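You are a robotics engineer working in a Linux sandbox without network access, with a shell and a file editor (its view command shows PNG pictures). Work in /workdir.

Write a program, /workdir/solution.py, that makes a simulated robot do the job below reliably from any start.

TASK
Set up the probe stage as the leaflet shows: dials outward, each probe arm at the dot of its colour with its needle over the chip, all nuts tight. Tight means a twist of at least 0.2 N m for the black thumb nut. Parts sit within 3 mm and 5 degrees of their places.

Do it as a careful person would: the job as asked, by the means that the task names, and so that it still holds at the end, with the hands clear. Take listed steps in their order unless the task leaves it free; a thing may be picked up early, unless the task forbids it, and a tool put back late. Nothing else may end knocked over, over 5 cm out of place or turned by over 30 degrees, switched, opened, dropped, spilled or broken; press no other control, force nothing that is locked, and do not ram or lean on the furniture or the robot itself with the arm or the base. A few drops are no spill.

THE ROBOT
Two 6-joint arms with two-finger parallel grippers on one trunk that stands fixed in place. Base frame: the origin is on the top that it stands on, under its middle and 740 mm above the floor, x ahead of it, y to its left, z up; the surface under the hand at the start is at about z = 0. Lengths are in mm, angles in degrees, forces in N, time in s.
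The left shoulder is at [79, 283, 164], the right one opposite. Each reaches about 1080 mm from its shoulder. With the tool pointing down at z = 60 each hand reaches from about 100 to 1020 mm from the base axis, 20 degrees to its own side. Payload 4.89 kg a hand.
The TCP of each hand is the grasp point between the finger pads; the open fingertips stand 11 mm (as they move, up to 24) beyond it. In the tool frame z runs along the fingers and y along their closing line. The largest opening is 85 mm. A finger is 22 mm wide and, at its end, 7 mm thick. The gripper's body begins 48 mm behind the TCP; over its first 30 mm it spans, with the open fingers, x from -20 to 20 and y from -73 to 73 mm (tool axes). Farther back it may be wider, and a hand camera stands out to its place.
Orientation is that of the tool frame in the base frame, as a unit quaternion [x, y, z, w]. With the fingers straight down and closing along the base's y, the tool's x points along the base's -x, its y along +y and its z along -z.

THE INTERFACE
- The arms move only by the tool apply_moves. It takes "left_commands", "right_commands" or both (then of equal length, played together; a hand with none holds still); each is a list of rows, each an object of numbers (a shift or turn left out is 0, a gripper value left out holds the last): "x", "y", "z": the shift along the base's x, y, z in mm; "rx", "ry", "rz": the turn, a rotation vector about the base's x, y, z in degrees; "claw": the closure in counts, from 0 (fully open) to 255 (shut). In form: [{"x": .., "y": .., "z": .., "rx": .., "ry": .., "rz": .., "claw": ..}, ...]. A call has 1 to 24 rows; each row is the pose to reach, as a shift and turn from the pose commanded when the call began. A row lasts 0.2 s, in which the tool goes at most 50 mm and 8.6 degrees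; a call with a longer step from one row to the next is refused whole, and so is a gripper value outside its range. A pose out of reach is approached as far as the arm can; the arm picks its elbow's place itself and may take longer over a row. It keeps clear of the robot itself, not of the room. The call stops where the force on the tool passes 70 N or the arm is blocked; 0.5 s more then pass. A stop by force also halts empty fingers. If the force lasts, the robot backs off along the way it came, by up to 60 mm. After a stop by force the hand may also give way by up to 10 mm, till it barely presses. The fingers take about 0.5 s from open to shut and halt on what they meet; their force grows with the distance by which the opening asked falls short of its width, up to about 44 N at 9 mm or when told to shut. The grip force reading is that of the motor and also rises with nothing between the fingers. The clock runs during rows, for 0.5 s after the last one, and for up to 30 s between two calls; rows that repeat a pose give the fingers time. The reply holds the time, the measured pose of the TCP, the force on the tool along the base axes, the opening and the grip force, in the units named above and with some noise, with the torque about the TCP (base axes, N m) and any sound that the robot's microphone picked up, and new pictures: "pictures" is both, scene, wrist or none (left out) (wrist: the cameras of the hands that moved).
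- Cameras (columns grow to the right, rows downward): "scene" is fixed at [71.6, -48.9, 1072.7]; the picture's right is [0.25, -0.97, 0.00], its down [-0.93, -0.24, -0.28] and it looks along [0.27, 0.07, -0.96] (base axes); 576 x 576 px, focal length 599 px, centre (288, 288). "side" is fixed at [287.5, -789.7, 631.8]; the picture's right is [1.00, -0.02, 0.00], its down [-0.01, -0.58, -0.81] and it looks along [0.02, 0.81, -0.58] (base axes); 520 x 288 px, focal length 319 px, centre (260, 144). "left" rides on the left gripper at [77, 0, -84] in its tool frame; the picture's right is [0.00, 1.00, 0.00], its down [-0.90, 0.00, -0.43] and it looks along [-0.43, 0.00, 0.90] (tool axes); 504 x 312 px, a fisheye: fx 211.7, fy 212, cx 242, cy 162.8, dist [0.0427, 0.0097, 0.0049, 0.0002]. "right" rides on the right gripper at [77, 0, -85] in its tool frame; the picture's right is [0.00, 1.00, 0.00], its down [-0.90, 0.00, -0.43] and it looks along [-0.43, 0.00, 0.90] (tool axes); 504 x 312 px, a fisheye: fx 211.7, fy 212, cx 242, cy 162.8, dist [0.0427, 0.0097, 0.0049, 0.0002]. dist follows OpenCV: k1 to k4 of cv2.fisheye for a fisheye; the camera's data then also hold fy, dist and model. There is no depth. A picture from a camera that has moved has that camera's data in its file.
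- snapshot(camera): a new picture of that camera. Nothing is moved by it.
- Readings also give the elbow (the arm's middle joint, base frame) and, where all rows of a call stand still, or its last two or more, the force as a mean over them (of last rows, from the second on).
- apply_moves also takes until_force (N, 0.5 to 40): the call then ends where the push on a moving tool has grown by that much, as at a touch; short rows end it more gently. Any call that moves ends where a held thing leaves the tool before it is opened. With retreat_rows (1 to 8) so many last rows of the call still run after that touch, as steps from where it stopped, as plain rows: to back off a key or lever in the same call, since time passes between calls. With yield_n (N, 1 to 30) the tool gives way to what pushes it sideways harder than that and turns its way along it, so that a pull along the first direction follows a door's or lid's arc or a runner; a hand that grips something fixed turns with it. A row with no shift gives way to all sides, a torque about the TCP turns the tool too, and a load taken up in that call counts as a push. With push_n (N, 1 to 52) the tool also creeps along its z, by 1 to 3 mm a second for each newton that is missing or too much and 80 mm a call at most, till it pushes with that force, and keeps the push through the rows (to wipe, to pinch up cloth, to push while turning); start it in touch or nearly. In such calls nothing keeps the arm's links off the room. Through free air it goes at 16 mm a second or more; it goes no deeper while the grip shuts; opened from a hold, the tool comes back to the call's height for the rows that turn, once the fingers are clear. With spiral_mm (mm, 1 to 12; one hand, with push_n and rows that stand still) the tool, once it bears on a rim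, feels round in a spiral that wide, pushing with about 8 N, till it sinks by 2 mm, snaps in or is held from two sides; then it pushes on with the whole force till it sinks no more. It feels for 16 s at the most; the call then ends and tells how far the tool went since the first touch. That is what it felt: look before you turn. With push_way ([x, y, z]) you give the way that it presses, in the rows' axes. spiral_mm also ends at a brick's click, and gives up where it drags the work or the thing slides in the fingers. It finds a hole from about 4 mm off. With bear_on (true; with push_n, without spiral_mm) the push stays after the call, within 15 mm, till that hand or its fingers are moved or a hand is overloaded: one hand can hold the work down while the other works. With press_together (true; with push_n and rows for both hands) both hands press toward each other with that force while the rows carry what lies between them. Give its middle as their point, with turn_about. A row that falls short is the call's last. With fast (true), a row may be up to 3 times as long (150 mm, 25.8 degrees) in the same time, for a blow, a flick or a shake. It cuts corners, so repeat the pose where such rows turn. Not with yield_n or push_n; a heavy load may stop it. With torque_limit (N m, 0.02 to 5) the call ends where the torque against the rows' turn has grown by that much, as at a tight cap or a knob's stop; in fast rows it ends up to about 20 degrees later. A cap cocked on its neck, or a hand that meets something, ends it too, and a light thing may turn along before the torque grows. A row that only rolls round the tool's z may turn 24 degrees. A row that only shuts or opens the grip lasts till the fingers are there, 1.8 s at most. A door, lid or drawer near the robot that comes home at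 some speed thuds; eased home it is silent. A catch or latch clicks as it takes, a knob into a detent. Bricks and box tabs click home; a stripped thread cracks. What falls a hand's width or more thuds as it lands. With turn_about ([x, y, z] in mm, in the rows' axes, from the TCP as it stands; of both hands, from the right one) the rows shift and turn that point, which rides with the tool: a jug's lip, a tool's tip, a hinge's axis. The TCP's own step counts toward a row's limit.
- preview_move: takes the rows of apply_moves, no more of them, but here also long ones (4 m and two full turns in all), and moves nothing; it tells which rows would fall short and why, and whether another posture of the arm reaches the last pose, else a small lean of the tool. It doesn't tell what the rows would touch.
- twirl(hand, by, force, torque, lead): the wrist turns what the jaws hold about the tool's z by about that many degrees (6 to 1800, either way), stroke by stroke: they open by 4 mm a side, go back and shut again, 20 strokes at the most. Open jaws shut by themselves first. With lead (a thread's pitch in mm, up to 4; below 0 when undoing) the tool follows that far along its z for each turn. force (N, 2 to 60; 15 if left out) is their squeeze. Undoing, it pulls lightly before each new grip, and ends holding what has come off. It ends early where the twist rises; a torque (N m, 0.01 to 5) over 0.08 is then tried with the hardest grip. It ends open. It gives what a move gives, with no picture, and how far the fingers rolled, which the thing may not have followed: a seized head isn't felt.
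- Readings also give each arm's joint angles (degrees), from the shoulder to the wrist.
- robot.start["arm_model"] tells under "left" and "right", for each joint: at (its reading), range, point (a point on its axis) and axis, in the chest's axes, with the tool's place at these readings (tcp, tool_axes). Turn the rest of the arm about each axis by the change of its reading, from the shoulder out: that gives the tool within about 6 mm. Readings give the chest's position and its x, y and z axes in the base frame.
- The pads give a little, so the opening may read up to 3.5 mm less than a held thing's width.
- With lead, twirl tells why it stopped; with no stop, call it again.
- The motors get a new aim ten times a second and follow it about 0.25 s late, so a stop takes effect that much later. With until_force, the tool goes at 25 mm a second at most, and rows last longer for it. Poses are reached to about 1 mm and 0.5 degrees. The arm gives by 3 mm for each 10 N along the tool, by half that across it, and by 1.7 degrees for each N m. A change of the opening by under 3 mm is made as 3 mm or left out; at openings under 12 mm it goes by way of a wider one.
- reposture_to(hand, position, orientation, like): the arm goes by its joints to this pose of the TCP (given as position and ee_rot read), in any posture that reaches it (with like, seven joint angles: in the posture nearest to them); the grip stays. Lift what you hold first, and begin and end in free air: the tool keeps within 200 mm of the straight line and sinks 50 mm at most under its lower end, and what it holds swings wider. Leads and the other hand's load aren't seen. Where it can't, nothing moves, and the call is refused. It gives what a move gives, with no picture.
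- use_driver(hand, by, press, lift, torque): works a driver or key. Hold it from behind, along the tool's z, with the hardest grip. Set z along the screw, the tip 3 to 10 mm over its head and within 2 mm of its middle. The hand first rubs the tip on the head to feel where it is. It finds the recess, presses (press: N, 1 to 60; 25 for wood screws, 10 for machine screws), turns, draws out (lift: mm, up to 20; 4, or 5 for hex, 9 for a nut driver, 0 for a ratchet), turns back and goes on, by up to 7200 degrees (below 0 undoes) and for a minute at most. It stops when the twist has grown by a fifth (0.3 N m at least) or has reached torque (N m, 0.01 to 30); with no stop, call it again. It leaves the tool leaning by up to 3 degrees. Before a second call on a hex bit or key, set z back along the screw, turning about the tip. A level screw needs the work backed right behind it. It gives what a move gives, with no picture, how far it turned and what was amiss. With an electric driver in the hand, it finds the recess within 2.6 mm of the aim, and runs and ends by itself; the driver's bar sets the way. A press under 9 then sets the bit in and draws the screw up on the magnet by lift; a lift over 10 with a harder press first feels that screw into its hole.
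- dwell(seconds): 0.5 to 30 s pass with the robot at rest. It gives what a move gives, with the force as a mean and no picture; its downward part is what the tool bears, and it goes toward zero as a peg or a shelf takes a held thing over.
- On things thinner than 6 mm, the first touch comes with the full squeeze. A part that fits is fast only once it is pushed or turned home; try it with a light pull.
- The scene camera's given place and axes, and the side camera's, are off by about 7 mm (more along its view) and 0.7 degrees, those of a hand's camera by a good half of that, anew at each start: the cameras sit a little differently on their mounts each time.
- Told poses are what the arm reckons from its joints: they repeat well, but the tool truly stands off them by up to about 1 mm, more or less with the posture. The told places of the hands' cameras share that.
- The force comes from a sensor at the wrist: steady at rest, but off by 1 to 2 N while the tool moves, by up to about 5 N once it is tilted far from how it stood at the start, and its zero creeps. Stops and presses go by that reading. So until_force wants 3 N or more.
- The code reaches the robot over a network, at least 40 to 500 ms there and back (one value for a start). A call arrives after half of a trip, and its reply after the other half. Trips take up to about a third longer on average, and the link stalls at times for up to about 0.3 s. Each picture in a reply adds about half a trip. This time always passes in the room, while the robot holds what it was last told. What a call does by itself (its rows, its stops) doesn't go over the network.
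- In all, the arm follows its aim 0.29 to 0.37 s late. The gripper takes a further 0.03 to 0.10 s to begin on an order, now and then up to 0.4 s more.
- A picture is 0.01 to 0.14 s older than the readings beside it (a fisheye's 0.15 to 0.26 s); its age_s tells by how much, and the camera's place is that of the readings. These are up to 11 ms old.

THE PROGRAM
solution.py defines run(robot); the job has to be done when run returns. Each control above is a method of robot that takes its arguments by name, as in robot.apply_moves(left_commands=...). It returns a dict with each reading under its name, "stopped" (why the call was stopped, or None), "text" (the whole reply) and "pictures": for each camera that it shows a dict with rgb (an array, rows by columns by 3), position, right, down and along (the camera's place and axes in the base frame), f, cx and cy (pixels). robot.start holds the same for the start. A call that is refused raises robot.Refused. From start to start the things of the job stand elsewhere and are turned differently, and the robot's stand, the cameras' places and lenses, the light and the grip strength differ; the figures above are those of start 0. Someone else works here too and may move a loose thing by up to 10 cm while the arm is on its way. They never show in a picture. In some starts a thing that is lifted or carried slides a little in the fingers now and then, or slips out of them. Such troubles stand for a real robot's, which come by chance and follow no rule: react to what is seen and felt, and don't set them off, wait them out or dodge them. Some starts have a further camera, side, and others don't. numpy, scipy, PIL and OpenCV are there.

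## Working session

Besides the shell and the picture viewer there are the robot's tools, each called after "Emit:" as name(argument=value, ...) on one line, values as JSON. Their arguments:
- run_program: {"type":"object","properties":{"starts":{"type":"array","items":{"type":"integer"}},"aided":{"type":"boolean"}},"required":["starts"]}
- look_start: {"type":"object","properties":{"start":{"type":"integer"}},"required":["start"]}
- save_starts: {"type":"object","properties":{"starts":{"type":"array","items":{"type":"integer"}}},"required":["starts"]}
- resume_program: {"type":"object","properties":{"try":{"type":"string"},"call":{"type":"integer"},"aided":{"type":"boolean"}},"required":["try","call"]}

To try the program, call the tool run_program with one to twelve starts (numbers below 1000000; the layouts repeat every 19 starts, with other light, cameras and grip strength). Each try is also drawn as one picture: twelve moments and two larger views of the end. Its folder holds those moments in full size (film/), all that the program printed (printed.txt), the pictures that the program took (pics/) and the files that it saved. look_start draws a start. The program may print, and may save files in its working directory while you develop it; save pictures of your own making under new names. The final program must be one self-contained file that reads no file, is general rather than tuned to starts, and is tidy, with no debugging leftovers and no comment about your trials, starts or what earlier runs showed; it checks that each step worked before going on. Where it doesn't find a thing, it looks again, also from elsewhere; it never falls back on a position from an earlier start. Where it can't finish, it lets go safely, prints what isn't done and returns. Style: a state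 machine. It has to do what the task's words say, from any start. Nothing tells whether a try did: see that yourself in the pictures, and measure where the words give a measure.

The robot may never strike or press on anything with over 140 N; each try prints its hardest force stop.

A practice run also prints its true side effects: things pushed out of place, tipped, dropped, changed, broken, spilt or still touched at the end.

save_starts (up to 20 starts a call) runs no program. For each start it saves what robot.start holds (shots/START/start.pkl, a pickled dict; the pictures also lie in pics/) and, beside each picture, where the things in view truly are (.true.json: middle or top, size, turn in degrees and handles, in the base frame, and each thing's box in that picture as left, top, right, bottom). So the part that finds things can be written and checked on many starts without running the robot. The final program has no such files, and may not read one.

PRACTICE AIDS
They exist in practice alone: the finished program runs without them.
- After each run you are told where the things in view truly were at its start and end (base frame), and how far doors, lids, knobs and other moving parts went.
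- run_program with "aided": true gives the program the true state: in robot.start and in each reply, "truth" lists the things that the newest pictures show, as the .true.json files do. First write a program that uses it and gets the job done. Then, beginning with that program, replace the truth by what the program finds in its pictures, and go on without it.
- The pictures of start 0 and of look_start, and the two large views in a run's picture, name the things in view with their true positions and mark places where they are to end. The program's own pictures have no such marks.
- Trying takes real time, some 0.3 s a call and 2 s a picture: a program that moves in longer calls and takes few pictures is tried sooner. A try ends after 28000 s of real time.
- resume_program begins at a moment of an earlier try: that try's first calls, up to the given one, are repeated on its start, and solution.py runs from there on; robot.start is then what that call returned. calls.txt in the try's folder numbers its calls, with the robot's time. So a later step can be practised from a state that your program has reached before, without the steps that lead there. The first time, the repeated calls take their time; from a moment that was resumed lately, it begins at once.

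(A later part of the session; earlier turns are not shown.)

```bash
cd /workdir && sed -n '174,300p' runs/019_start1915/log.txt | sed 's/; the commanded pose.*//' | cut -c1-330; echo; sed -n 8,20p runs/019_start1918/log.txt | cut -c1-260
```

```text
 449.7 INSPECT blue probe arm #68
 458.8    seen in [68, 69] [129.9  79.    0.6] yaw -104.4 tilt 1.5 sup 0.77 share 0.65 lead 128 | err [-1.5  1.1 -0.2] yaw -104/-104 tilt 2/1
 458.8 APPROACH blue probe arm #70
 458.8    plan 1 left lean 2/0 yaw -104 tip [-2.   0.   6.1] cost 6 slack 14
 460.9      apply l 1 {} [225.8 777.  370.1] F [0.1 0.3 0.6] o 26.0  
 474.7 GRASP blue probe arm #70
 474.7    hover #70 shift [ 1.3 -0.4 -0. ] yaw 0.5 sup 0.72 share 0.46 | err [-0.3  0.7 -0.3] yaw -104/-104 tilt 2/1
 479.1      apply l 10 {'until_force': 6} [131.3  79.5  30.5] F [0.5 0.3 0.5] o 26.0  
 480.2      apply l 1 {} [131.3  79.5  30.5] F [0.4 0.3 0.9] o 12.1  
 482.0 CARRY blue probe arm #71
 482.0    in hand #71 fit 0 shift [0.  0.4 0. ] turn [ 0.  -0.4  0.2] sup 0.78 | err [-0.2  0.4 -0.7] yaw -104/-104 tilt 2/1
 486.0 INSERT the blue probe arm at the blue dot #72
 486.0    in hand #72 fit 0 shift [ 0.  -0.1  0.1] turn [-0.  -0.1  0. ] sup 0.67 | err [0.3 0.9 0.4] yaw -58/-58 tilt 0/1
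 486.0    stage [ 272.9 -109.8   -0.1] d [ 0.8 -1.7  0.2] sup 0.83
 491.1      apply l 13 {'until_force': 7} [ 315.8 -178.3   98.3] F [0.  1.5 2.7] o 12.1  
 492.3      apply l 12 {'until_force': 7} [ 315.4 -177.9   97.9] F [0.8 1.5 0.4] o 12.1 stopped in row 3 (left hand): the force on the tool changed by as much as was asked
 492.3    lowered: off [ 0.1 -0.3 11.6] yaw -0.2 target [ 316.4 -179.3   55.9]
 500.7      apply l 2 {'push_n': 9, 'spiral_mm': 5, 'push_way': [0, 0, -1]} [ 315.7 -177.2   86.1] F [0.1 1.2 1.3] o 12.1 stopped in row 2 (left hand): it sank and bears again, or is held from two sides
 502.3      apply l 3 {'until_force': 7} [ 315.7 -177.2   86.1] F [0.3 0.9 1.3] o 12.1 stopped in row 3 (left hand): the force on the tool changed by as much as was asked
 502.3    lowered: off [-0.1 -0.  -0.2] yaw 0.1 target [ 316.4 -178.9   55.9]
 503.5      apply l 1 {} [ 315.7 -177.2   86. ] F [0.1 0.9 0.4] o 26.4  
 505.3 CHECK the blue probe arm at the blue dot #74
 509.5    seen in [73, 74] [ 316.5 -179.2   55.9] yaw -58.9 tilt 7.9 sup 0.53 share 0.63 lead 55 | err [ 0.1 -0.5  0. ] yaw -59/-58 tilt 8/0
 509.5    stage [ 272.8 -109.6   -0. ] d [ 0.6 -1.6  0.3] sup 0.68
 509.5    misfit [ 0.7 -0.   8.  -0.9]
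 509.5 !! check: the blue probe arm at the blue dot does not sit as it should
 509.5 RECOVER the blue probe arm at the blue dot #75
 509.5 INSPECT blue probe arm #75
 524.8    seen in [75, 76, 77] [ 315.  -179.5   69.7] yaw -58.3 tilt 172.5 sup 0.55 share 0.45 lead 31 | err [-0.8 -0.2  4.6] yaw -58/-58 tilt 172/0
 524.8 APPROACH blue probe arm #78
 524.8    plan 3 right lean 30/150 yaw 120 tip [-20.5   0.    6.9] cost 31 slack 14
 527.5      apply r 1 {} [ 315.3 -179.6  138.8] F [0.1 0.1 0. ] o 26.4  
 529.9 GRASP blue probe arm #78
 529.9    hover #78 shift [1.  0.4 0. ] yaw -0.0 sup 0.67 share 0.44 | err [0.3 0.2 4.6] yaw -58/-58 tilt 172/0
 534.2      apply r 10 {'until_force': 6} [ 297.9 -152.6   83.8] F [ 0.  -0.3  0.5] o 26.4  
 535.4      apply r 1 {} [ 297.7 -152.5   84. ] F [ 0.8 -1.   0.7] o 12.4  
 537.2 CARRY blue probe arm #79
 537.2    in hand #79 fit 16 shift [ 1.4  0.3 -0.5] turn [-0.4  8.4  1.2] sup 0.54 | err [ 0.6 -0.5  2.5] yaw -61/-60 tilt 169/3
 541.9 SET_DOWN blue probe arm #80
 541.9    in hand #80 fit 0 shift [ 1.1  0.6 -0.5] turn [-0.5  7.4  1.6] sup 0.47 | err [ 2.  -1.1 -1.4] yaw 134/121 tilt 89/97
 543.4      apply r 1 {} [ 413.1 -448.7   70.8] F [ 0.9  1.9 -1.1] o 12.4  
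 545.6      apply r 8 {'until_force': 4} [ 413.6 -449.5   60.2] F [ 0.8  1.6 -0.1] o 12.4 stopped in row 8 (right hand): the force on the tool changed by as much as was asked
 545.6    lowered: off [ 0.3 -0.2 -0.4] yaw 124.4 target [ 404.9 -434.6   30. ]
 546.8      apply r 1 {} [ 413.6 -449.5   60.1] F [ 0.9  1.3 -0.6] o 25.7  
 548.5 INSPECT blue probe arm #81
 548.5    seen in [] nothing
 548.5 !! inspect: the blue probe arm is no longer there
 548.5    cpu 35
 548.5 RECOVER blue probe arm #81
 548.5 SEARCH blue probe arm #81
 548.5    missing {'blue probe arm': 1}
 548.5    cpu 124
 548.5 INSPECT red probe arm #81
 548.5    seen in [] nothing
 548.5 !! inspect: the red probe arm is no longer there
 548.5    cpu 48
 548.5 RECOVER red probe arm #81
 548.5 SEARCH red probe arm #81
 579.7      apply l 1 {} [430.1 286.  369.5] F [0.3 1.2 0.9] o 84.9  
 582.5      apply l 1 {} [430.  286.2 370.5] F [0.5 1.3 0.5] o 84.9  
 585.4      apply l 1 {} [429.9 286.1 369.5] F [0.  0.4 0. ] o 84.9  
 588.3      apply l 1 {} [430.2 286.1 370.4] F [0.2 0.  0.3] o 84.9  
 588.3    missing {'red probe arm': 1, 'blue probe arm': 1}
 588.3    cpu 112
 588.3 INSPECT yellow probe arm #81
 619.4      apply l 1 {} [430.1 286.1 370.4] F [-0.1  0.   0.3] o 84.9  
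 623.0      apply l 1 {} [430.2 286.3 369.4] F [0.6 0.3 0.3] o 84.9  
 626.6      apply l 1 {} [429.6 284.9 370.3] F [0.4 1.2 0.5] o 84.9  
 641.0      apply l 1 {} [430.2 286.4 369.5] F [0.5 0.8 0.6] o 84.9  
 644.6      apply l 1 {} [429.8 286.  370.1] F [0.8 0.9 0.4] o 84.9  
 648.1      apply l 1 {} [429.4 285.8 370.1] F [0.9 0.9 0.6] o 84.9  
 648.1    seen in [] nothing
 648.1 !! inspect: the yellow probe arm is no longer there
 648.1    cpu 36
 648.1 RECOVER yellow probe arm #81
 648.1 SEARCH yellow probe arm #81
 660.0      apply l 1 {} [430.2 286.1 370.1] F [0.5 1.5 0.6] o 84.9  
 663.3      apply l 1 {} [430.5 286.3 370.4] F [0.5 1.  1.1] o 84.9  
 666.6      apply l 1 {} [429.5 285.6 370.1] F [0.4 1.2 0.7] o 84.9  
 669.9      apply l 1 {} [430.4 286.2 369.8] F [0.6 1.3 0.4] o 84.9  
 701.1      apply l 1 {} [430.2 286.1 369.8] F [0.7 1.4 0.7] o 84.9  
 704.8      apply l 1 {} [429.6 285.9 369.8] F [0.4 1.4 0.8] o 84.9  
 720.0      apply l 1 {} [429.9 285.4 370.4] F [0.9 1.1 0.6] o 84.9  
 723.9      apply l 1 {} [429.8 286.4 370.7] F [0.3 0.6 0.1] o 84.9  
 745.1      apply l 1 {} [430.5 286.6 369.9] F [0.  0.9 0.2] o 84.9  
 748.2      apply l 1 {} [429.9 285.2 370.5] F [-0.1  0.6 -0.2] o 84.9  
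 751.4      apply l 1 {} [429.7 286.2 369.6] F [0.6 0.9 0.5] o 84.9  
 754.9      apply l 1 {} [429.5 286.1 370.6] F [ 0.5  0.9 -0.1] o 84.9  
 758.3      apply l 1 {} [430.7 285.6 369.5] F [0.5 1.1 0.4] o 84.9  
 761.4      apply l 1 {} [429.9 286.5 370.5] F [1.  0.9 0.6] o 84.9  
 764.7      apply l 1 {} [430.  286.4 370.3] F [1.  0.6 1. ] o 84.9  
 764.7    missing {'blue probe arm': 1}
 764.7    cpu 104
 764.7 INSPECT green probe arm #83
 772.9    seen in [83, 84] [302.7 110.8   8.1] yaw 88.3 tilt 0.0 sup 0.65 share 0.50 lead 62 | err [-0.1 -0.2 -1.4] yaw 88/87 tilt 0/1
 772.9 APPROACH green probe arm #85
 772.9    plan 1 left lean 0/0 yaw -92 tip [-2.   0.   6.1] cost 6 slack 14
 775.0      apply l 1 {} [276.  109.9  87.8] F [-0.8 -1.5  2.4] o 26.0  
 778.8 GRASP green probe arm #85
 778.8    hover #85 shift [ 0.2  0.  -0. ] yaw -0.8 sup 0.74 share 0.51 | err [-0.3 -0.2 -1.5] yaw 87/87 tilt 0/1
 783.1      apply l 10 {'until_force': 6} [303.1 108.4  37.9] F [0.3 0.5 0.7] o 26.0  
 784.3      apply l 1 {} [303.1 108.4  38. ] F [0.5 0.3 1. ] o 12.1  
 786.1 CARRY green probe arm #86
 786.1    in hand #86 fit 0 shift [0.4 0.4 0. ] turn [ 0.  -1.9  0.2] sup 0.65 | err [ 0.1 -0.2 -0.9] yaw 87/87 tilt 2/1
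 797.8 SET_DOWN green probe arm #87
 797.8    in hand #87 fit 0 shift [0.2 0.3 0.1] turn [ 0.  -1.5  0.2] sup 0.65 | err [ 0.5 -0.2 -1.3] yaw 90/90 tilt 0/0
 799.3      apply l 1 {} [343.2 120.   48.3] F [0.6 0.9 0.4] o 12.1  
 801.5      apply l 8 {'until_force': 4} [342.3 119.8  37.9] F [0.7 0.5 1.6] o 12.1 stopped in row 8 (left hand): the force on the tool changed by as much as was asked
 801.5    lowered: off [-0.4 -0.2 -0.5] yaw -0.1 target [342.9 122.7   8. ]
 802.7      apply l 1 {} [342.2 119.8  37.9] F [0.5 0.4 1.1] o 26.4  
 804.5 INSPECT green probe arm #88
 810.5    seen in [88, 89] [342.7 123.1   8.6] yaw 89.6 tilt 2.3 sup 0.70 share 0.52 lead 67 | err [ 0.4  0.2 -0.4] yaw 90/90 tilt 2/1
 810.5 APPROACH green probe arm #90
 810.5    plan 1 left lean 2/0 yaw -90 tip [-2.   0.   6.1] cost 6 slack 14
 812.6      apply l 1 {} [370.  120.5  85.7] F [ 2.9  3.  -1.6] o 26.4  
 816.4 GRASP green probe arm #90
 816.4    hover #90 shift [ 0.2  0.2 -0.1] yaw 0.2 sup 0.71 share 0.48 | err [ 0.6  0.4 -0.5] yaw 90/90 tilt 2/1
 820.8      apply l 10 {'until_force': 6} [342.1 122.2  38.8] F [0.4 1.  1.3] o 26.4  
 821.9      apply l 1 {} [342.1 122.2  38.8] F [1.  1.1 1.2] o 12.1  
 823.7 CARRY green probe arm #91
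 823.7    in hand #91 fit 0 shift [-0.   0.1  0. ] turn [ 0.1 -0.2  0.1] sup 0.64 | err [-0.4  0.5 -0.4] yaw 90/90 tilt 2/2
 835.1 SET_DOWN green probe arm #92
 835.1    in hand #92 fit 0 shift [-0.3  0.3  0.1] turn [ 0.2 -0.5  0.1] sup 0.67 | err [ 0.2  0.7 -0.4] yaw 90/90 tilt 1/2
 836.6      apply l 1 {} [343.1 120.7  49. ] F [0.3 0.5 0.6] o 12.1  
 838.8      apply l 8 {'until_force': 4} [342.9 120.5  38.8] F [0.2 0.5 1. ] o 12.1 stopped in row 8 (left hand): the force on the tool changed by as much as was asked
 838.8    lowered: off [ 0.5 -0.5  0.4] yaw 0.1 target [342.9 122.7   8. ]
 840.0      apply l 1 {} [343.  120.5  38.8] F [0.1 1.  0.9] o 26.4  

  89.3    cpu 18
  89.3 INSPECT chuck #23
 110.5    seen in [23, 24] [377.5 230.6   7.9] yaw -107.5 tilt 0.0 sup 0.57 share 0.95 lead 67 | err [ 0.5  0.6 -0.1] yaw -107/-90 tilt 0/0
 110.5 APPROACH chuck #25
 110.5    plan 1 left lean 0/0 yaw -32 tip [0.  0.  6.1] cost 0 slack 14
 112.5      apply l 1 {} [375.5 229.7  94.2] F [-1.5 -0.1  1. ] o 67.2  
 114.6 GRASP chuck #25
 114.6    hover #25 shift [-0.1  0.5 -0. ] yaw -0.0 sup 0.68 share 0.85 | err [ 0.4  1.1 -0.1] yaw -107/-90 tilt 0/0
 118.9      apply l 10 {'until_force': 6} [377.5 231.3  34.3] F [-0.4 -0.4  0.6] o 67.2  
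 119.9      apply l 1 {} [377.6 231.1  34.9] F [ 3.4  0.1 -1.2] o 53.9 stopped in row 1 (left hand): the force on the tool passed its limit at 70 N (the readings are from after the stop); the commanded pose is now the measured one 
 121.7 CARRY chuck #26
 121.7    in hand #26 fit 0 shift [0.5 1.1 0.3] turn [0.1 1.8 0. ] sup 0.54 | err [0.4 1.2 0.8] yaw -108/-90 tilt 1/0
 125.7 INSERT the chuck #27
```

```bash
cd /workdir && cat dev/src/46_search.py; cat dev/x.sh dev/setup.py | head -80
```

```text
# --------------------------------------------------------------------------------------
# Finding the parts: colour evidence leads to rough poses, and the edges make them exact
# --------------------------------------------------------------------------------------

def ramp(value, no, yes):
    return np.clip((value - no) / (yes - no), 0, 1)


class Ground:
    """The height of whatever the parts can lie on."""

    CORNER, SPACING, SHAPE = np.array([-200.0, -800.0]), 2.0, (800, 480)

    def __init__(self, solids):
        self.heights = np.zeros(self.SHAPE, np.float32)
        outlines = []
        for T, half, is_round in zip(solids.frames, solids.halves, solids.rounds):
            section = circle(np.zeros(3), 1, 16) if is_round else np.array(rectangle(-1, 1, -1, 1, 0))
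            outlines.append(apply(T, np.vstack([section + Z, section - Z]) * half))
        for corners in sorted(outlines, key=lambda c: c[:, 2].max()):
            cv2.fillConvexPoly(self.heights, cv2.convexHull(self.cells(corners).astype(np.int32)), corners[:, 2].max())

    def cells(self, points):
        return np.clip(np.rint((points[..., :2] - self.CORNER) / self.SPACING), 0, np.array(self.SHAPE[::-1]) - 1)

    def under(self, points):
        cells = self.cells(points).astype(int)
        return self.heights[cells[..., 1], cells[..., 0]]


class View:
    """A picture with, for each pixel, how well it fits each colour and how far the eye is free."""

    COARSE = 3

    def __init__(self, picture, bench):
        self.picture, self.eye = picture, picture.eye[:3, 3]
        width, height = picture.size
        pixels = level_grid(0, width, 0, height, 0, self.COARSE)[..., :2] + (self.COARSE - 1) / 2
        rays = picture.rays(pixels).reshape(-1, 3)
        plate, board = (solids.depths(self.eye, rays) for solids in (PLATE.at(bench.stage), BOARD.at(bench.board)))
        robot = np.minimum((picture.hand.grown(1.5) + MAST).depths(self.eye, rays),
                           sphere_depths(picture.spheres, self.eye, rays))
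        robot[~picture.inside(pixels, 1).ravel()] = 0
        self.free = np.minimum(robot, np.minimum(plate, board) + 8).reshape(pixels.shape[:2])
        on_plate, on_board = (cv2.resize(mask.reshape(pixels.shape[:2]).astype(np.uint8), (width, height),
                                         interpolation=cv2.INTER_NEAREST) > 0
                              for mask in (plate < robot, board < np.minimum(plate, robot)))
        self.layers = self.colour_layers(picture.image, on_plate, on_board)

    @staticmethod
    def colour_layers(image, on_plate, on_board):
        """Scores from -1 to 1; the board's pink serves as the white balance."""
        logs = np.log(cv2.GaussianBlur(image, (0, 0), 0.5) + 6)
        red, blue, light = logs[..., 0] - logs[..., 1], logs[..., 2] - logs[..., 1], image.max(axis=2)
        reference = on_board & (light > 90) & (light < 245)
        if reference.sum() > 2000:
            red = red - np.clip(np.median(red[reference]) - 0.11, -0.08, 0.08)
            blue = blue - np.clip(np.median(blue[reference]) - 0.01, -0.08, 0.08)
        around = cv2.blur(cv2.morphologyEx(light, cv2.MORPH_CLOSE, np.ones((61, 61))), (15, 15))
        black = np.maximum(ramp(light / (around + 1), 0.7, 0.42), ramp(light, 65, 40))
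        pale = ramp(red, 0.075, 0.025) * ramp(red, -0.3, -0.17) * ramp(np.abs(blue - 0.05), 0.3, 0.15)
        if on_plate.sum() > 500:
            plate = np.median(light[on_plate])
            black = np.where(on_plate, np.minimum(black, ramp(light / plate, 1.0, 0.6)), black)
            pale = np.where(on_plate, pale * ramp(light / plate, 1.0, 1.5), pale)
        layers = {RED: ramp(red, 0.35, 0.7) * ramp(blue, -0.7, -0.4),
                  BLUE: ramp(blue, 0.27, 0.5),
                  YELLOW: ramp(blue, -0.15, -0.45) * ramp(red, -0.35, -0.15) * ramp(red, 0.8, 0.5),
                  GREEN: ramp(red, -0.25, -0.5) * ramp(blue, -0.1, -0.3)}
        vivid = np.max(list(layers.values()), axis=0)
        layers[BLACK] = black * (1 - vivid * ramp(light, 35, 70))
        layers[PALE] = pale * (1 - ramp(light / (around + 1), 0.55, 0.35)) * ramp(light, 45, 75)
        return np.stack([2 * layers[colour] - 1 for colour in sorted(layers)], axis=-1).astype(np.float16)

    def evidence(self, points, colours):
        """For each point its colour's score there, and whether it can be seen."""
        local = (points - self.eye.astype(np.float32)) @ self.picture.eye[:3, :3].astype(np.float32)
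        pixels = np.clip(np.rint(self.picture.pixels(local)), 0, self.picture.size - 1).astype(int)
        column, row = pixels[..., 0], pixels[..., 1]
        seen = np.linalg.norm(local, axis=-1) < self.free[row // self.COARSE, column // self.COARSE]
        return self.layers[row, column, colours] * seen, seen

    def weight(self, point):
        return min(1.0, 170 / np.linalg.norm(self.eye - point)) ** 1.5


def best_views(views, point, count=4):
    """The nearest views that show a place, from directions that differ."""
    patch = np.vstack([circle(point, 12, 4), point])
    rest = [(v.weight(point) * v.evidence(patch, PALE)[1].mean() ** 2, v) for v in views]
    chosen = []
    while len(chosen) < count and rest:
        merit, view = max(rest, key=lambda item: item[0])
        if merit < 0.08:
            break
        chosen.append(view)
        rest = [(m * (0.5 if angle(v.eye - point, view.eye - point) < 20 else 1), v) for m, v in rest if v is not view]
    return chosen


def likeness(kind, views, places, turns):
    """For many poses of a part's centre: the colour evidence, and its share of what could be seen."""
    points, normals, colours, weights = kind.skin
    evidence, seen = np.zeros((2, len(places)))
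    for view in views:
        sight = (np.einsum("ni,nij->nj", view.eye - places, turns) @ kind.SIGHTS.T).argmax(axis=1)
        world = places[:, None].astype(np.float32) + points[sight] @ turns.transpose(0, 2, 1).astype(np.float32)
        score, visible = view.evidence(world, colours[sight])
        mirroring = (colours[sight] == PALE) & (np.einsum("nmj,nj->nm", normals[sight], turns[:, 2]) < 0.5)
        weight = view.weight(places[0]) * weights[sight]
        evidence += weight * (score * ~mirroring).mean(axis=1)
        seen += weight * (visible & ~mirroring).mean(axis=1)
    return evidence / sum(v.weight(places[0]) for v in views), evidence / (seen + 1e-3)


def resting_turn(up):
    """A rotation that puts this axis of a part upward."""
    return np.eye(3) if up[2] > 0.5 else turn(X, 180) if up[2] < -0.5 else turn(np.cross(up, Z), 90)


def rough_poses(kind, views, ground, point, radius):
    """Evolves poses on the ground round a place; returns the best of the kinds of pose that differ."""
    random = np.random.default_rng(0)
    count = int(np.clip(radius ** 2 * 3, 1000, 4000))
    grid = spread(count, 3)
    places = point + np.insert(radius * (2 * grid[:, :2] - 1), 2, 0, axis=1)
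    ways = np.array([resting_turn(up) for up in kind.ups])[np.maximum(np.arange(count) % (len(kind.ups) + 2) - 2, 0)]
    leans = random.normal(0, 22, (count, 3)) * [1, 1, 0] * (random.random((count, 1)) < 0.3)
    turns = Rotation.from_rotvec(leans, degrees=True) * Rotation.from_rotvec(2 * np.pi * grid[:, 2:] * Z)
    turns, lifts = turns.as_matrix() @ ways, np.zeros(count)
    for step in (1.0, 0.8, 0.6, 0.45, 0.3, 0.2, 0.15, 0.0):
        feet = (kind.feet - kind.centre) @ turns.transpose(0, 2, 1)
        places[:, 2] = (ground.under(places[:, None] + feet) - feet[..., 2]).max(axis=1) + lifts
        off_level = np.degrees(np.arccos(np.clip((turns[:, 2] @ kind.ups.T).max(axis=1), -1, 1)))
        scores = likeness(kind, views, places, turns)[0] - 0.001 * np.minimum(off_level, 25) - 0.004 * np.abs(lifts)
        axes = turns[:, :, 2:] if kind.is_round else turns
        leaders, left = [], scores.copy()
        while len(leaders) < (10 if step > 0.5 else 6) and left.max() > -9:
            leaders.append(left.argmax())
            alike = np.einsum("nij,ij->nj", axes, axes[leaders[-1]]).min(axis=1) > 0.8
            left[alike & (np.linalg.norm(places - places[leaders[-1]], axis=1) < 14)] = -9
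        if step == 0:
            return [(scores[i], pose(places[i] - turns[i] @ kind.centre, turns[i])) for i in leaders]
        parents = np.tile(leaders, 45)
        size = step * random.random((len(parents), 1)) * (np.arange(len(parents)) >= len(leaders))[:, None]
        tilting, lifting = random.random((2, len(parents), 1)) < [[[0.5]], [[0.15]]]
        spins = (random.normal(0, 1, (len(parents), 3)) * size
                 * (22 * Z + (28 if kind.is_round else 14) * tilting * (X + Y)))
        places = places[parents] + random.normal(0, 7, (len(parents), 3)) * size
        turns = Rotation.from_rotvec(spins, degrees=True).as_matrix() @ turns[parents]
        lifts = np.clip(lifts[parents] + (random.normal(0, 12, size.shape) * size * lifting)[:, 0], -8, 35)


def needle_evidence(picture, ends):
    """The length in pixels of the thin line that a picture shows between these ends."""
    a, b = picture.project(ends)
    length = np.linalg.norm(b - a)
    if length < 6 or not picture.shows(ends, margin=6).all():
        return 0.0
    across = unit(b - a)[::-1] * [1, -1]
    shares, offsets, slants = np.meshgrid(np.linspace(0.25, 0.95, 12), np.arange(-1, 1.1, 0.5),
                                          np.arange(-1.5, 1.6, 0.75))
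    points = a + shares[..., None] * (b - a) + (offsets + slants * shares)[..., None] * across
    middle = picture.sample(points)
    left, right = (picture.sample(points + side * across) - middle for side in (2, -2))
    ridge = np.linalg.norm(np.median(np.clip(left, np.minimum(right, 0), np.maximum(right, 0)), axis=1), axis=-1)
    return length * float(ramp(ridge.max(), 1.5, 6))


def insert_evidence(picture, T):
    """From -1 to 1: whether a nut's brass insert shows where it would at this pose."""
    insert, rim = (apply(T, circle(14 * Z, radius, 12)) for radius in (3.9, 9.5))
    if unit(picture.eye[:3, 3] - insert[0]) @ T[:3, 2] < 0.35 or not picture.shows(insert, margin=4).all():
        return 0.0
    inner, outer = (yellowness(picture.sample(picture.project(points))).mean() for points in (insert, rim))
    return 2 * float(ramp(inner - outer, 0.06, 0.24)) - 1


class Sighting:
    """A part's pose, how well the views confirm it, and its lead over other readings of them."""

    def __init__(self, kind, T, support=1.0, share=1.0, merit=0.0):
        self.kind, self.pose, self.support, self.share, self.merit = kind, T, support, share, merit
        self.lead = np.inf

    @property
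    def is_plausible(self):
        """Good enough where the part is expected."""
        return self.support > 0.33 and self.support + 0.5 * max(self.share, 0.1) > 0.6

    @property
    def is_convincing(self):
        """Good enough anywhere; a black nut on the dark plate shows only faintly."""
        if self.kind is NUT and self.centre[2] > PLATE_TOP:
            return self.is_plausible and self.share > 0.15
        return self.support > (0.4 if self.share > 0.15 else 0.75) and self.support + 0.5 * self.share > 0.66

    @property
    def centre(self):
        return apply(self.pose, self.kind.centre)

    @property
    def solids(self):
        return self.kind.solids.at(self.pose)

    def overlaps(self, other):
        points = apply(self.pose, np.vstack([self.kind.cloud, self.kind.centre]))
        return bool(other.solids.distance(points).min() < -3.5)

    def resembles(self, other):
        axes = [2] if self.kind.is_round else [0, 2]
        return (np.linalg.norm(self.centre - other.centre) < 8
                and all(angle(self.pose[:3, i], other.pose[:3, i]) < 30 for i in axes))


class Search:
    """The search for one part in a few views."""

    LOOSE, SNUG = (3, 3, 3, 8, 8, 10), (1.5, 1.5, 1.5, 5, 5, 5)

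    def __init__(self, kind, views, bench, without=None):
        self.kind, self.views = kind, views
        self.ground, self.others = bench.ground(without), bench.screens(without)
        self.studs = apply(bench.stage, STUD_AXES)

    def gap(self, T):
        """How far the part would float above the ground."""
        feet = apply(T, self.kind.feet)
        return float((feet[:, 2] - self.ground.under(feet)).min())

    def is_pierced(self, T):
        """Tells whether a stud would run through the part where it has no bore."""
        studs = apply(inverse(T), self.studs)
        return bool(np.any((self.kind.solids.distance(studs) < -0.5) & (np.hypot(*studs[:, :2].T) > 3.5)))

    def sharpen(self, T, spreads, reaches=(4, 3, 2, 1.5, 1.5), axes=None):
        """Fits the edges; the spreads are along and about the given or the base axes, at the part's centre."""
        kind, pictures = self.kind, [view.picture for view in self.views]
        middle = pose(apply(T, kind.centre), axes)
        relative = inverse(middle) @ T
        x, support, length = fit_edges(pictures, kind, lambda x, p: (p.eye, nudged(middle, x) @ relative),
                                       spreads, reaches, self.others.near(middle[:3, 3], 120))
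        T = nudged(middle, x) @ relative
        centre = apply(T, kind.centre)
        evidence, share = (float(v[0]) for v in likeness(kind, self.views, centre[None], T[None, :3, :3]))
        scale = sum(p.focal[0] / np.linalg.norm(p.eye[:3, 3] - centre) for p in pictures)
        merit = (support - 0.35) * length + 60 * scale * evidence + 10 * (T[2, 2] > 0.8)
        merit -= 3 * np.clip(abs(self.gap(T)) - 3, 0, 6) + 150 * self.is_pierced(T)
        if kind.needle is not None:
            merit += 2 * sum(needle_evidence(p, apply(T, kind.needle)) for p in pictures)
        if kind is NUT:
            merit += 25 * sum(insert_evidence(p, T) for p in pictures)
        return Sighting(kind, T, support, share, merit)

    def level_off(self, sighting):
        """Lays a part flat on the ground where that fits the pictures about as well."""
        kind, T = self.kind, sighting.pose
        ups = kind.ups @ T[:3, :3].T
        if kind.is_round:
            ups[-1] = unit(Z - T[2, 2] * T[:3, 2])
        up = ups[ups[:, 2].argmax()]
        if angle(up, Z) > (9 if kind.is_round else 5):
            return sighting
        R = turn(np.cross(up, Z), angle(up, Z)) @ T[:3, :3]
        T = pose(sighting.centre - R @ kind.centre, R)
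        flat = self.sharpen(T, (2, 2, 2, 0.1, 0.1, 4), (2, 1.5, 1.5))
        return flat if flat.support > sighting.support - 0.03 else sighting

    def shaken(self, sighting):
        """The best of the fits that start a little off a sighting."""
        for axis, side in itertools.product(range(4), (1, -1)):
            middle = pose(sighting.centre)
            step = np.zeros(6)
            if axis < 2:
                step[3:] = 10 * side * sighting.pose[:3, np.argsort(np.abs(sighting.pose[2, :3]))[axis]]
            else:
                step[:3] = 4.5 * side * (unit(self.views[0].eye - sighting.centre), Z)[axis - 2]
            trial = self.sharpen(nudged(middle, step) @ inverse(middle) @ sighting.pose, self.LOOSE, (3, 2.5, 2, 1.5))
            sighting = max(sighting, trial, key=lambda s: s.merit)
        return sighting

    def among_twins(self, sightings):
        """The best of the sightings and of its twins, with its lead over those that differ from it."""
        best = self.shaken(max(sightings, key=lambda s: s.merit))
        sightings = sightings + [best]
        sightings += [self.sharpen(best.pose @ twin, self.SNUG, (3, 2, 1.5, 1.5)) for twin in self.kind.twins]
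        first, best = best, max(sightings, key=lambda s: s.merit)
        if best is not first:
            best = self.shaken(best)
        lead = best.merit - max((s.merit for s in sightings if not s.resembles(best)), default=0.0)
        best = self.level_off(best)
        best.lead = lead
        if self.kind is CARRIER:
            best.pose = max((best.pose @ pose(R=turn(Z, quarter)) for quarter in range(0, 360, 90)),
                            key=self.chip_pattern)
        return best

    def chip_pattern(self, T):
        """How much redder the chip is on its yellow squares than on its blue ones."""
        cells = apply(T, CHIP_SQUARES)
        return sum(v.weight(cells[0]) * v.picture.shows(cells).all()
                   * (v.picture.sample(v.picture.project(cells))[:, 0] @ [1, 1, 1, -1, -1, -1]) for v in self.views)

    def around(self, point, radius, hints=()):
        """The best sighting round a place, or None; the hints are poses worth trying."""
        if not self.views:
            return None
        guesses = rough_poses(self.kind, self.views, self.ground, point, radius)
        poses = [T for score, T in guesses[:4] if score > max(0.03, 0.6 * guesses[0][0])] + list(hints)
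        sightings = [self.sharpen(T, self.LOOSE) for T in poses]
        if not any(s.support > (0.27 if s.share > 0 else 0.55) for s in sightings):
            return None
        best = self.among_twins(sightings)
        return best if best.is_plausible else None


def top_view(views, grid, colours):
    """For a grid of points: how far the views agree on one of these colours there."""
    total, weights = np.zeros((2, *grid.shape[:-1]))
    for view in views:
        rays = view.eye - grid
        distance = np.linalg.norm(rays, axis=-1)
        weight = (rays[..., 2] / distance * np.minimum(1, 200 / distance)) ** 2
        scores, seen = zip(*(view.evidence(grid.astype(np.float32), colour) for colour in colours))
        total += weight * (np.max(scores, axis=0) + seen[0])
        weights += 2 * weight * seen[0]
    return total / (weights + 0.02)


def likely_places(kind, views, ground, area):
    """The places where a patch of this part's colours and size stands out, the plainest first."""
    spacing = 3.0
    colours, height, size = kind.patch
    grid = level_grid(*area, 0, spacing)
    grid[..., 2] = ground.under(grid) + height
    agreement = top_view(views, grid, colours)
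    inner, outer = (cv2.GaussianBlur(agreement, (0, 0), share * size / spacing) for share in (0.5, 1.6))
    contrast = inner - outer
    peaks = (contrast == ndimage.maximum_filter(contrast, 11)) & (contrast > 0.1)
    return grid[peaks][np.argsort(-contrast[peaks])]
#!/bin/sh
# usage: x.sh < script ; runs the script after the sources and shots helpers
cd /workdir; cat dev/src/*.py dev/shots.py - > /tmp/x_$$.py; timeout ${1:-500} python3 /tmp/x_$$.py; rm /tmp/x_$$.py
import time
def setup(run,k,idx,name):
    S=load(run); s=S[idx-1]; cell=Cell(Mock(k)); b=bench_of(s); b.leaflet=leaflet_space(-300,300); cell.bench=b
    prev=s['part'][1]
    part=min((p for p in b.loose if p.kind.name==name),key=lambda p:np.linalg.norm(p.pose[:3,3]-prev[:3,3]))
    part.pose=b.search(part.kind,[View(pic(x),b) for x in S[idx-2:idx]],part).around(part.centre,14,[part.pose]).pose
    cell.update_room()
    print(run,name,part.centre,'tilt',angle(part.pose[:3,2],Z),'yaw',heading(part.pose[:,0]))
    return S,cell,b,part
```

```bash
cd /workdir && cat dev/src/48_bench.py; sed -n 44,200p dev/src/40_picture.py; ls dev
```

```text
# --------------------------------------------------------------------------------------
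# What is known of the bench
# --------------------------------------------------------------------------------------

class Bench:
    """The stage, the leaflet, and the parts that lie loose or sit in their places."""

    STOCK = {PROBE_ARMS[RED]: 1, PROBE_ARMS[BLUE]: 1, PROBE_ARMS[GREEN]: 1, CHUCK: 1, PROBE_ARMS[YELLOW]: 1,
             POSITIONER: 4, CARRIER: 1, NUT: 4}

    def __init__(self):
        self.stage, self.board, self.leaflet = None, None, leaflet_space(-450, 450)
        self.loose, self.fitted = [], []

    def place_stage(self, T):
        """Notes where the stage stands; what is fitted moves with it, and the board stays where it was."""
        T = pose((*T[:2, 3], 0), turn(Z, heading(T[:, 0])))
        for part in self.fitted:
            part.pose = T @ inverse(self.stage) @ part.pose
        self.stage = T

    @property
    def furniture(self):
        return MAST + BACK_WALL + self.leaflet

    def blanket(self, height):
        """The furniture, with a layer over the table and over the stage that holds all that lies there."""
        solids = self.furniture + box((-400, -1200, -100), (1200, 1200, height))
        if self.stage is None:
            return solids + box((100, -400, 0), (450, 400, STUD_TOP + 10))
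        solids += box((-75, -110, 0), (75, 110, STUD_TOP + 6)).at(self.stage)
        for part in self.loose:
            if apply(part.pose, part.kind.feet)[:, 2].max() > height:
                solids += part.solids.grown(10)
        return solids

    def fitted_solids(self, without=None):
        return sum((part.solids for part in self.fitted if part is not without), Solids())

    def screens(self, without=None):
        """What may stand between a camera and a part."""
        others = (part.kind.core.at(part.pose) for part in self.loose + self.fitted if part is not without)
        return sum(others, STAGE.core.at(self.stage))

    def obstacles(self, without=None):
        """What a hand must not touch; loose parts are less sure than the rest."""
        solids = self.furniture + TABLE + BOARD.at(self.board) + STAGE.solids.at(self.stage)
        loose = (part.solids.grown(1.2) for part in self.loose if part is not without)
        return sum(loose, solids + self.fitted_solids(without))

    def ground(self, without=None):
        return Ground(BOARD.at(self.board) + PLATE.at(self.stage) + self.fitted_solids(without))

    def search(self, kind, views, without=None):
        return Search(kind, views, self, without)

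    def missing(self, kind):
        return self.STOCK[kind] - sum(part.kind is kind for part in self.loose + self.fitted)

    def forget(self, part):
        self.loose, self.fitted = ([other for other in parts if other is not part]
                                   for parts in (self.loose, self.fitted))

    def revise(self, views, centre_part):
        """Brings the neighbours of a part up to date with close views of it."""
        middle = centre_part.centre
        for part in [p for p in self.loose if p is not centre_part and np.linalg.norm(p.centre - middle) < 130]:
            showing = [view for view in views if view.picture.shows(apply(part.pose, part.kind.feet)).mean() > 0.8]
            if len(showing) > 1:
                seen = self.search(part.kind, showing, part).sharpen(part.pose, Search.SNUG)
                if seen.support > 0.5 and seen.is_convincing:
                    part.pose = seen.pose
                elif seen.support < 0.3 and seen.share < 0:
                    self.forget(part)
        self.take_stock(views, (middle[0] - 130, middle[0] + 130, middle[1] - 130, middle[1] + 130))

    def find_leaflet(self, views):
        """Narrows the room that is kept for the leaflet to the run of paper behind the board."""
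        ys = np.arange(-450, 451, 5.0)
        line_behind = np.column_stack([np.full(len(ys), 560.0), ys, np.zeros(len(ys))])
        paper = np.convolve(top_view(views, line_behind, [PALE, BLACK]), np.ones(85) / 85, "same")
        if paper.max() > 0.6:
            self.leaflet = leaflet_space(ys[paper.argmax()] - 240, ys[paper.argmax()] + 240)

    def take_stock(self, views, area):
        """Adds the parts that are still missing, as far as the views show them within an area."""
        ground = self.ground()
        for kind in self.STOCK:
            if self.missing(kind) <= 0:
                continue
            taken = sum((part.solids for part in self.loose + self.fitted), self.furniture)
            places = [p for p in likely_places(kind, views, ground, area) if taken.distance(p)[0] > 5]
            found = []
            for place in places[:self.missing(kind) + 6]:
                if sum(part.support > 0.5 for part in found) >= self.missing(kind):
                    break
                part = self.search(kind, best_views(views, place)).around(place, 20)
                if part and part.is_convincing and not any(part.overlaps(other) for other in self.loose + self.fitted):
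                    rivals = [other for other in found if part.overlaps(other)]
                    if all(part.support > other.support for other in rivals):
                        found = [other for other in found if other not in rivals] + [part]
            self.loose += sorted(found, key=lambda part: -part.support - 0.5 * part.share)[:self.missing(kind)]

                & (np.linalg.norm((pixels - self.centre) / self.focal, axis=-1) < self.FIELD))

    def shows(self, points, solids=MAST, margin=12):
        """Tells for each point whether it is in the picture with none of the robot before it."""
        eye = self.eye[:3, 3]
        return (self.inside(self.project(points), margin) & ~(self.hand + solids).hide(points, eye)
                & (sphere_depths(self.spheres, eye, unit(points - eye)) > np.linalg.norm(points - eye, axis=1)))

    def sample(self, pixels, layer=None):
        layer = self.image if layer is None else layer
        flat = pixels.reshape(-1, 2).astype(np.float32)
        rows = np.concatenate([flat, np.zeros((1024 - len(flat) % 1024, 2), np.float32)]).reshape(-1, 1024, 2)
        values = cv2.remap(layer, rows, None, cv2.INTER_LINEAR, borderMode=cv2.BORDER_REPLICATE)
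        return values.reshape(-1, *layer.shape[2:])[:len(flat)].reshape(pixels.shape[:-1] + layer.shape[2:])


class Edges:
    """What one picture shows of a model's edges: for each piece, the line that it was found on."""

    STEP = 0.5

    def __init__(self, picture, model, T, reach, others):
        eye = picture.eye[:3, 3]
        points, tangents, darker, telling = model.outline(apply(inverse(T), eye))
        world = apply(T, points)
        pixels = picture.project(world)
        along = picture.project(world + tangents @ T[:3, :3].T) - pixels
        seen = picture.inside(pixels) & (np.linalg.norm(along, axis=1) > 0.4)
        seen[seen] = ~(picture.hand.grown(0.8) + others).hide(world[seen], eye)
        self.picture, self.points = picture, points[seen]
        pixels, along, darker = pixels[seen], along[seen], darker[seen]
        self.normals = unit(along[:, ::-1] * [1, -1])
        self.lines, self.weights, self.found = np.zeros((3, len(pixels)))
        self.lengths = self.own_lengths(pixels, along) * telling[seen, 0]
        if not len(pixels):
            return
        sign = np.sign(((picture.project(world[seen] + darker @ T[:3, :3].T) - pixels) * self.normals).sum(axis=1))
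        sign[~darker.any(axis=1)] = 0
        offsets = np.arange(-reach - 1, reach + 1.01, self.STEP)
        grid = (pixels[:, None, None] + np.array([-0.67, 0, 0.67])[:, None, None] * along[:, None, None]
                + offsets[:, None] * self.normals[:, None, None])
        profile = picture.sample(grid).mean(axis=1)
        slope = profile[:, 2:] - profile[:, :-2]
        strength = np.sqrt((slope ** 2).mean(axis=2)) * (slope.sum(axis=2) * sign[:, None] <= 0)
        middle = strength[:, 1:-1]
        peaks = middle * ((middle >= strength[:, :-2]) & (middle > strength[:, 2:]))
        best = (np.sqrt(peaks) * np.exp(-0.5 * (offsets[2:-2] / reach) ** 2)).argmax(axis=1)
        row = np.arange(len(best))
        low, top, high = strength[row, best], peaks[row, best], strength[row, best + 2]
        self.found = offsets[best + 2] + self.STEP * np.clip(
            0.5 * (low - high) / np.minimum(low - 2 * top + high, -1e-6), -0.5, 0.5)
        self.lines = (pixels * self.normals).sum(axis=1) + self.found
        faint = 2.5 + 0.025 * profile.mean(axis=(1, 2))
        self.weights = top ** 3 / (top ** 3 + faint ** 3)

    def own_lengths(self, pixels, along):
        """The pieces' lengths in pixels, shared out where several fall on the same line."""
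        lengths = 2 * np.linalg.norm(along, axis=1)
        apart = pixels[None] - pixels[:, None]
        across, ahead = (np.abs(np.einsum("ijk,ik->ij", apart, way)) for way in (self.normals, unit(along)))
        overlap = np.clip(((lengths[None] + lengths[:, None]) / 2 - ahead) / lengths[:, None], 0, 1)
        overlap *= np.clip(2 - across, 0, 1) * (np.abs(self.normals @ self.normals.T) > 0.9)
        return lengths / overlap.sum(axis=1)

    def misses(self, relative):
        """Distances in pixels from the found lines, for the model's pose in the camera's frame."""
        return (self.picture.pixels(apply(relative, self.points)) * self.normals).sum(axis=1) - self.lines


def fit_edges(pictures, model, poses, spreads, reaches, others=Solids()):
    """Finds the parameters that put the model's edges on those of the pictures.

    poses(x, picture) gives the camera's and the model's pose; x starts at zero and is drawn
    there as if it had the standard deviations in spreads. Returns x, the share of the visible
    edges that the pictures confirm, and their length in pixels.
    """
    x, scale = np.zeros(len(spreads)), np.asarray(spreads, float)

    def misses(at):
        pairs = (poses(at, e.picture) for e in edges)
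        return np.concatenate([e.misses(inverse(eye) @ T) for e, (eye, T) in zip(edges, pairs)])

    for reach in reaches:
        edges = []
        for picture in pictures:
            picture.eye, T = poses(x, picture)
            edges.append(Edges(picture, model, T, reach, others))
        weights = np.concatenate([e.weights for e in edges])
        if len(weights) < 8:
            return x, 0.0, 0.0
        miss = misses(x)
        slopes = np.column_stack([(misses(x + 0.01 * d) - miss) / 0.01 for d in np.eye(len(x))])
        step, noise = np.zeros(len(x)), max(0.35, reach / 4)
        for width in (2.0, 1.4, 1.0, 1.0):
            w = weights / (1 + ((miss + slopes @ step) / (width * noise * 1.5)) ** 2) ** 2 / (2 * noise) ** 2
            step = np.linalg.solve(slopes.T @ (slopes * w[:, None]) + np.diag(scale ** -2),
                                   -slopes.T @ (w * miss) - x / scale ** 2)
        x = x + step
    lengths = np.concatenate([e.lengths for e in edges])
    return x, float(np.average(weights * np.exp(-0.5 * (misses(x) / 0.6) ** 2), weights=lengths)), lengths.sum()


def fit_pose(pictures, model, T, spreads, reaches=(4, 3, 2, 1.5, 1.5), others=Solids()):
    """Refines a model's pose; the spreads are along and about its own axes."""
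    x, support, _ = fit_edges(pictures, model, lambda x, p: (p.eye, nudged(T, x)), spreads, reaches, others)
    return nudged(T, x), support


all20.sh
build.sh
cal0.py
cam0.py
collect.py
corr1.npy
corr1b.npy
ctx.sh
data.py
e1.py
e2.py
e3.py
e4.py
e5.py
ed.py
final_018.py
flip_test.py
geo.py
hard.py
harness.py
inhand.py
layouts.py
mock.py
mont.py
pc_fit.py
pc_load.py
probe_base.py
probe_check.py
setup.py
shots.py
show.sh
src
src_bak1
src_bak2
src_bak3
src_bak4
stop_early.py
t1.py
t10.py
t11.py
t12.py
t13.py
t14.py
t15.py
t16.py
t17.py
t18.py
t2.py
t20.py
t20f.py
t21.py
t3.py
t4.py
t5.py
t6.py
t7.py
t8.py
t9.py
why.py
x.sh
xlib.py
```

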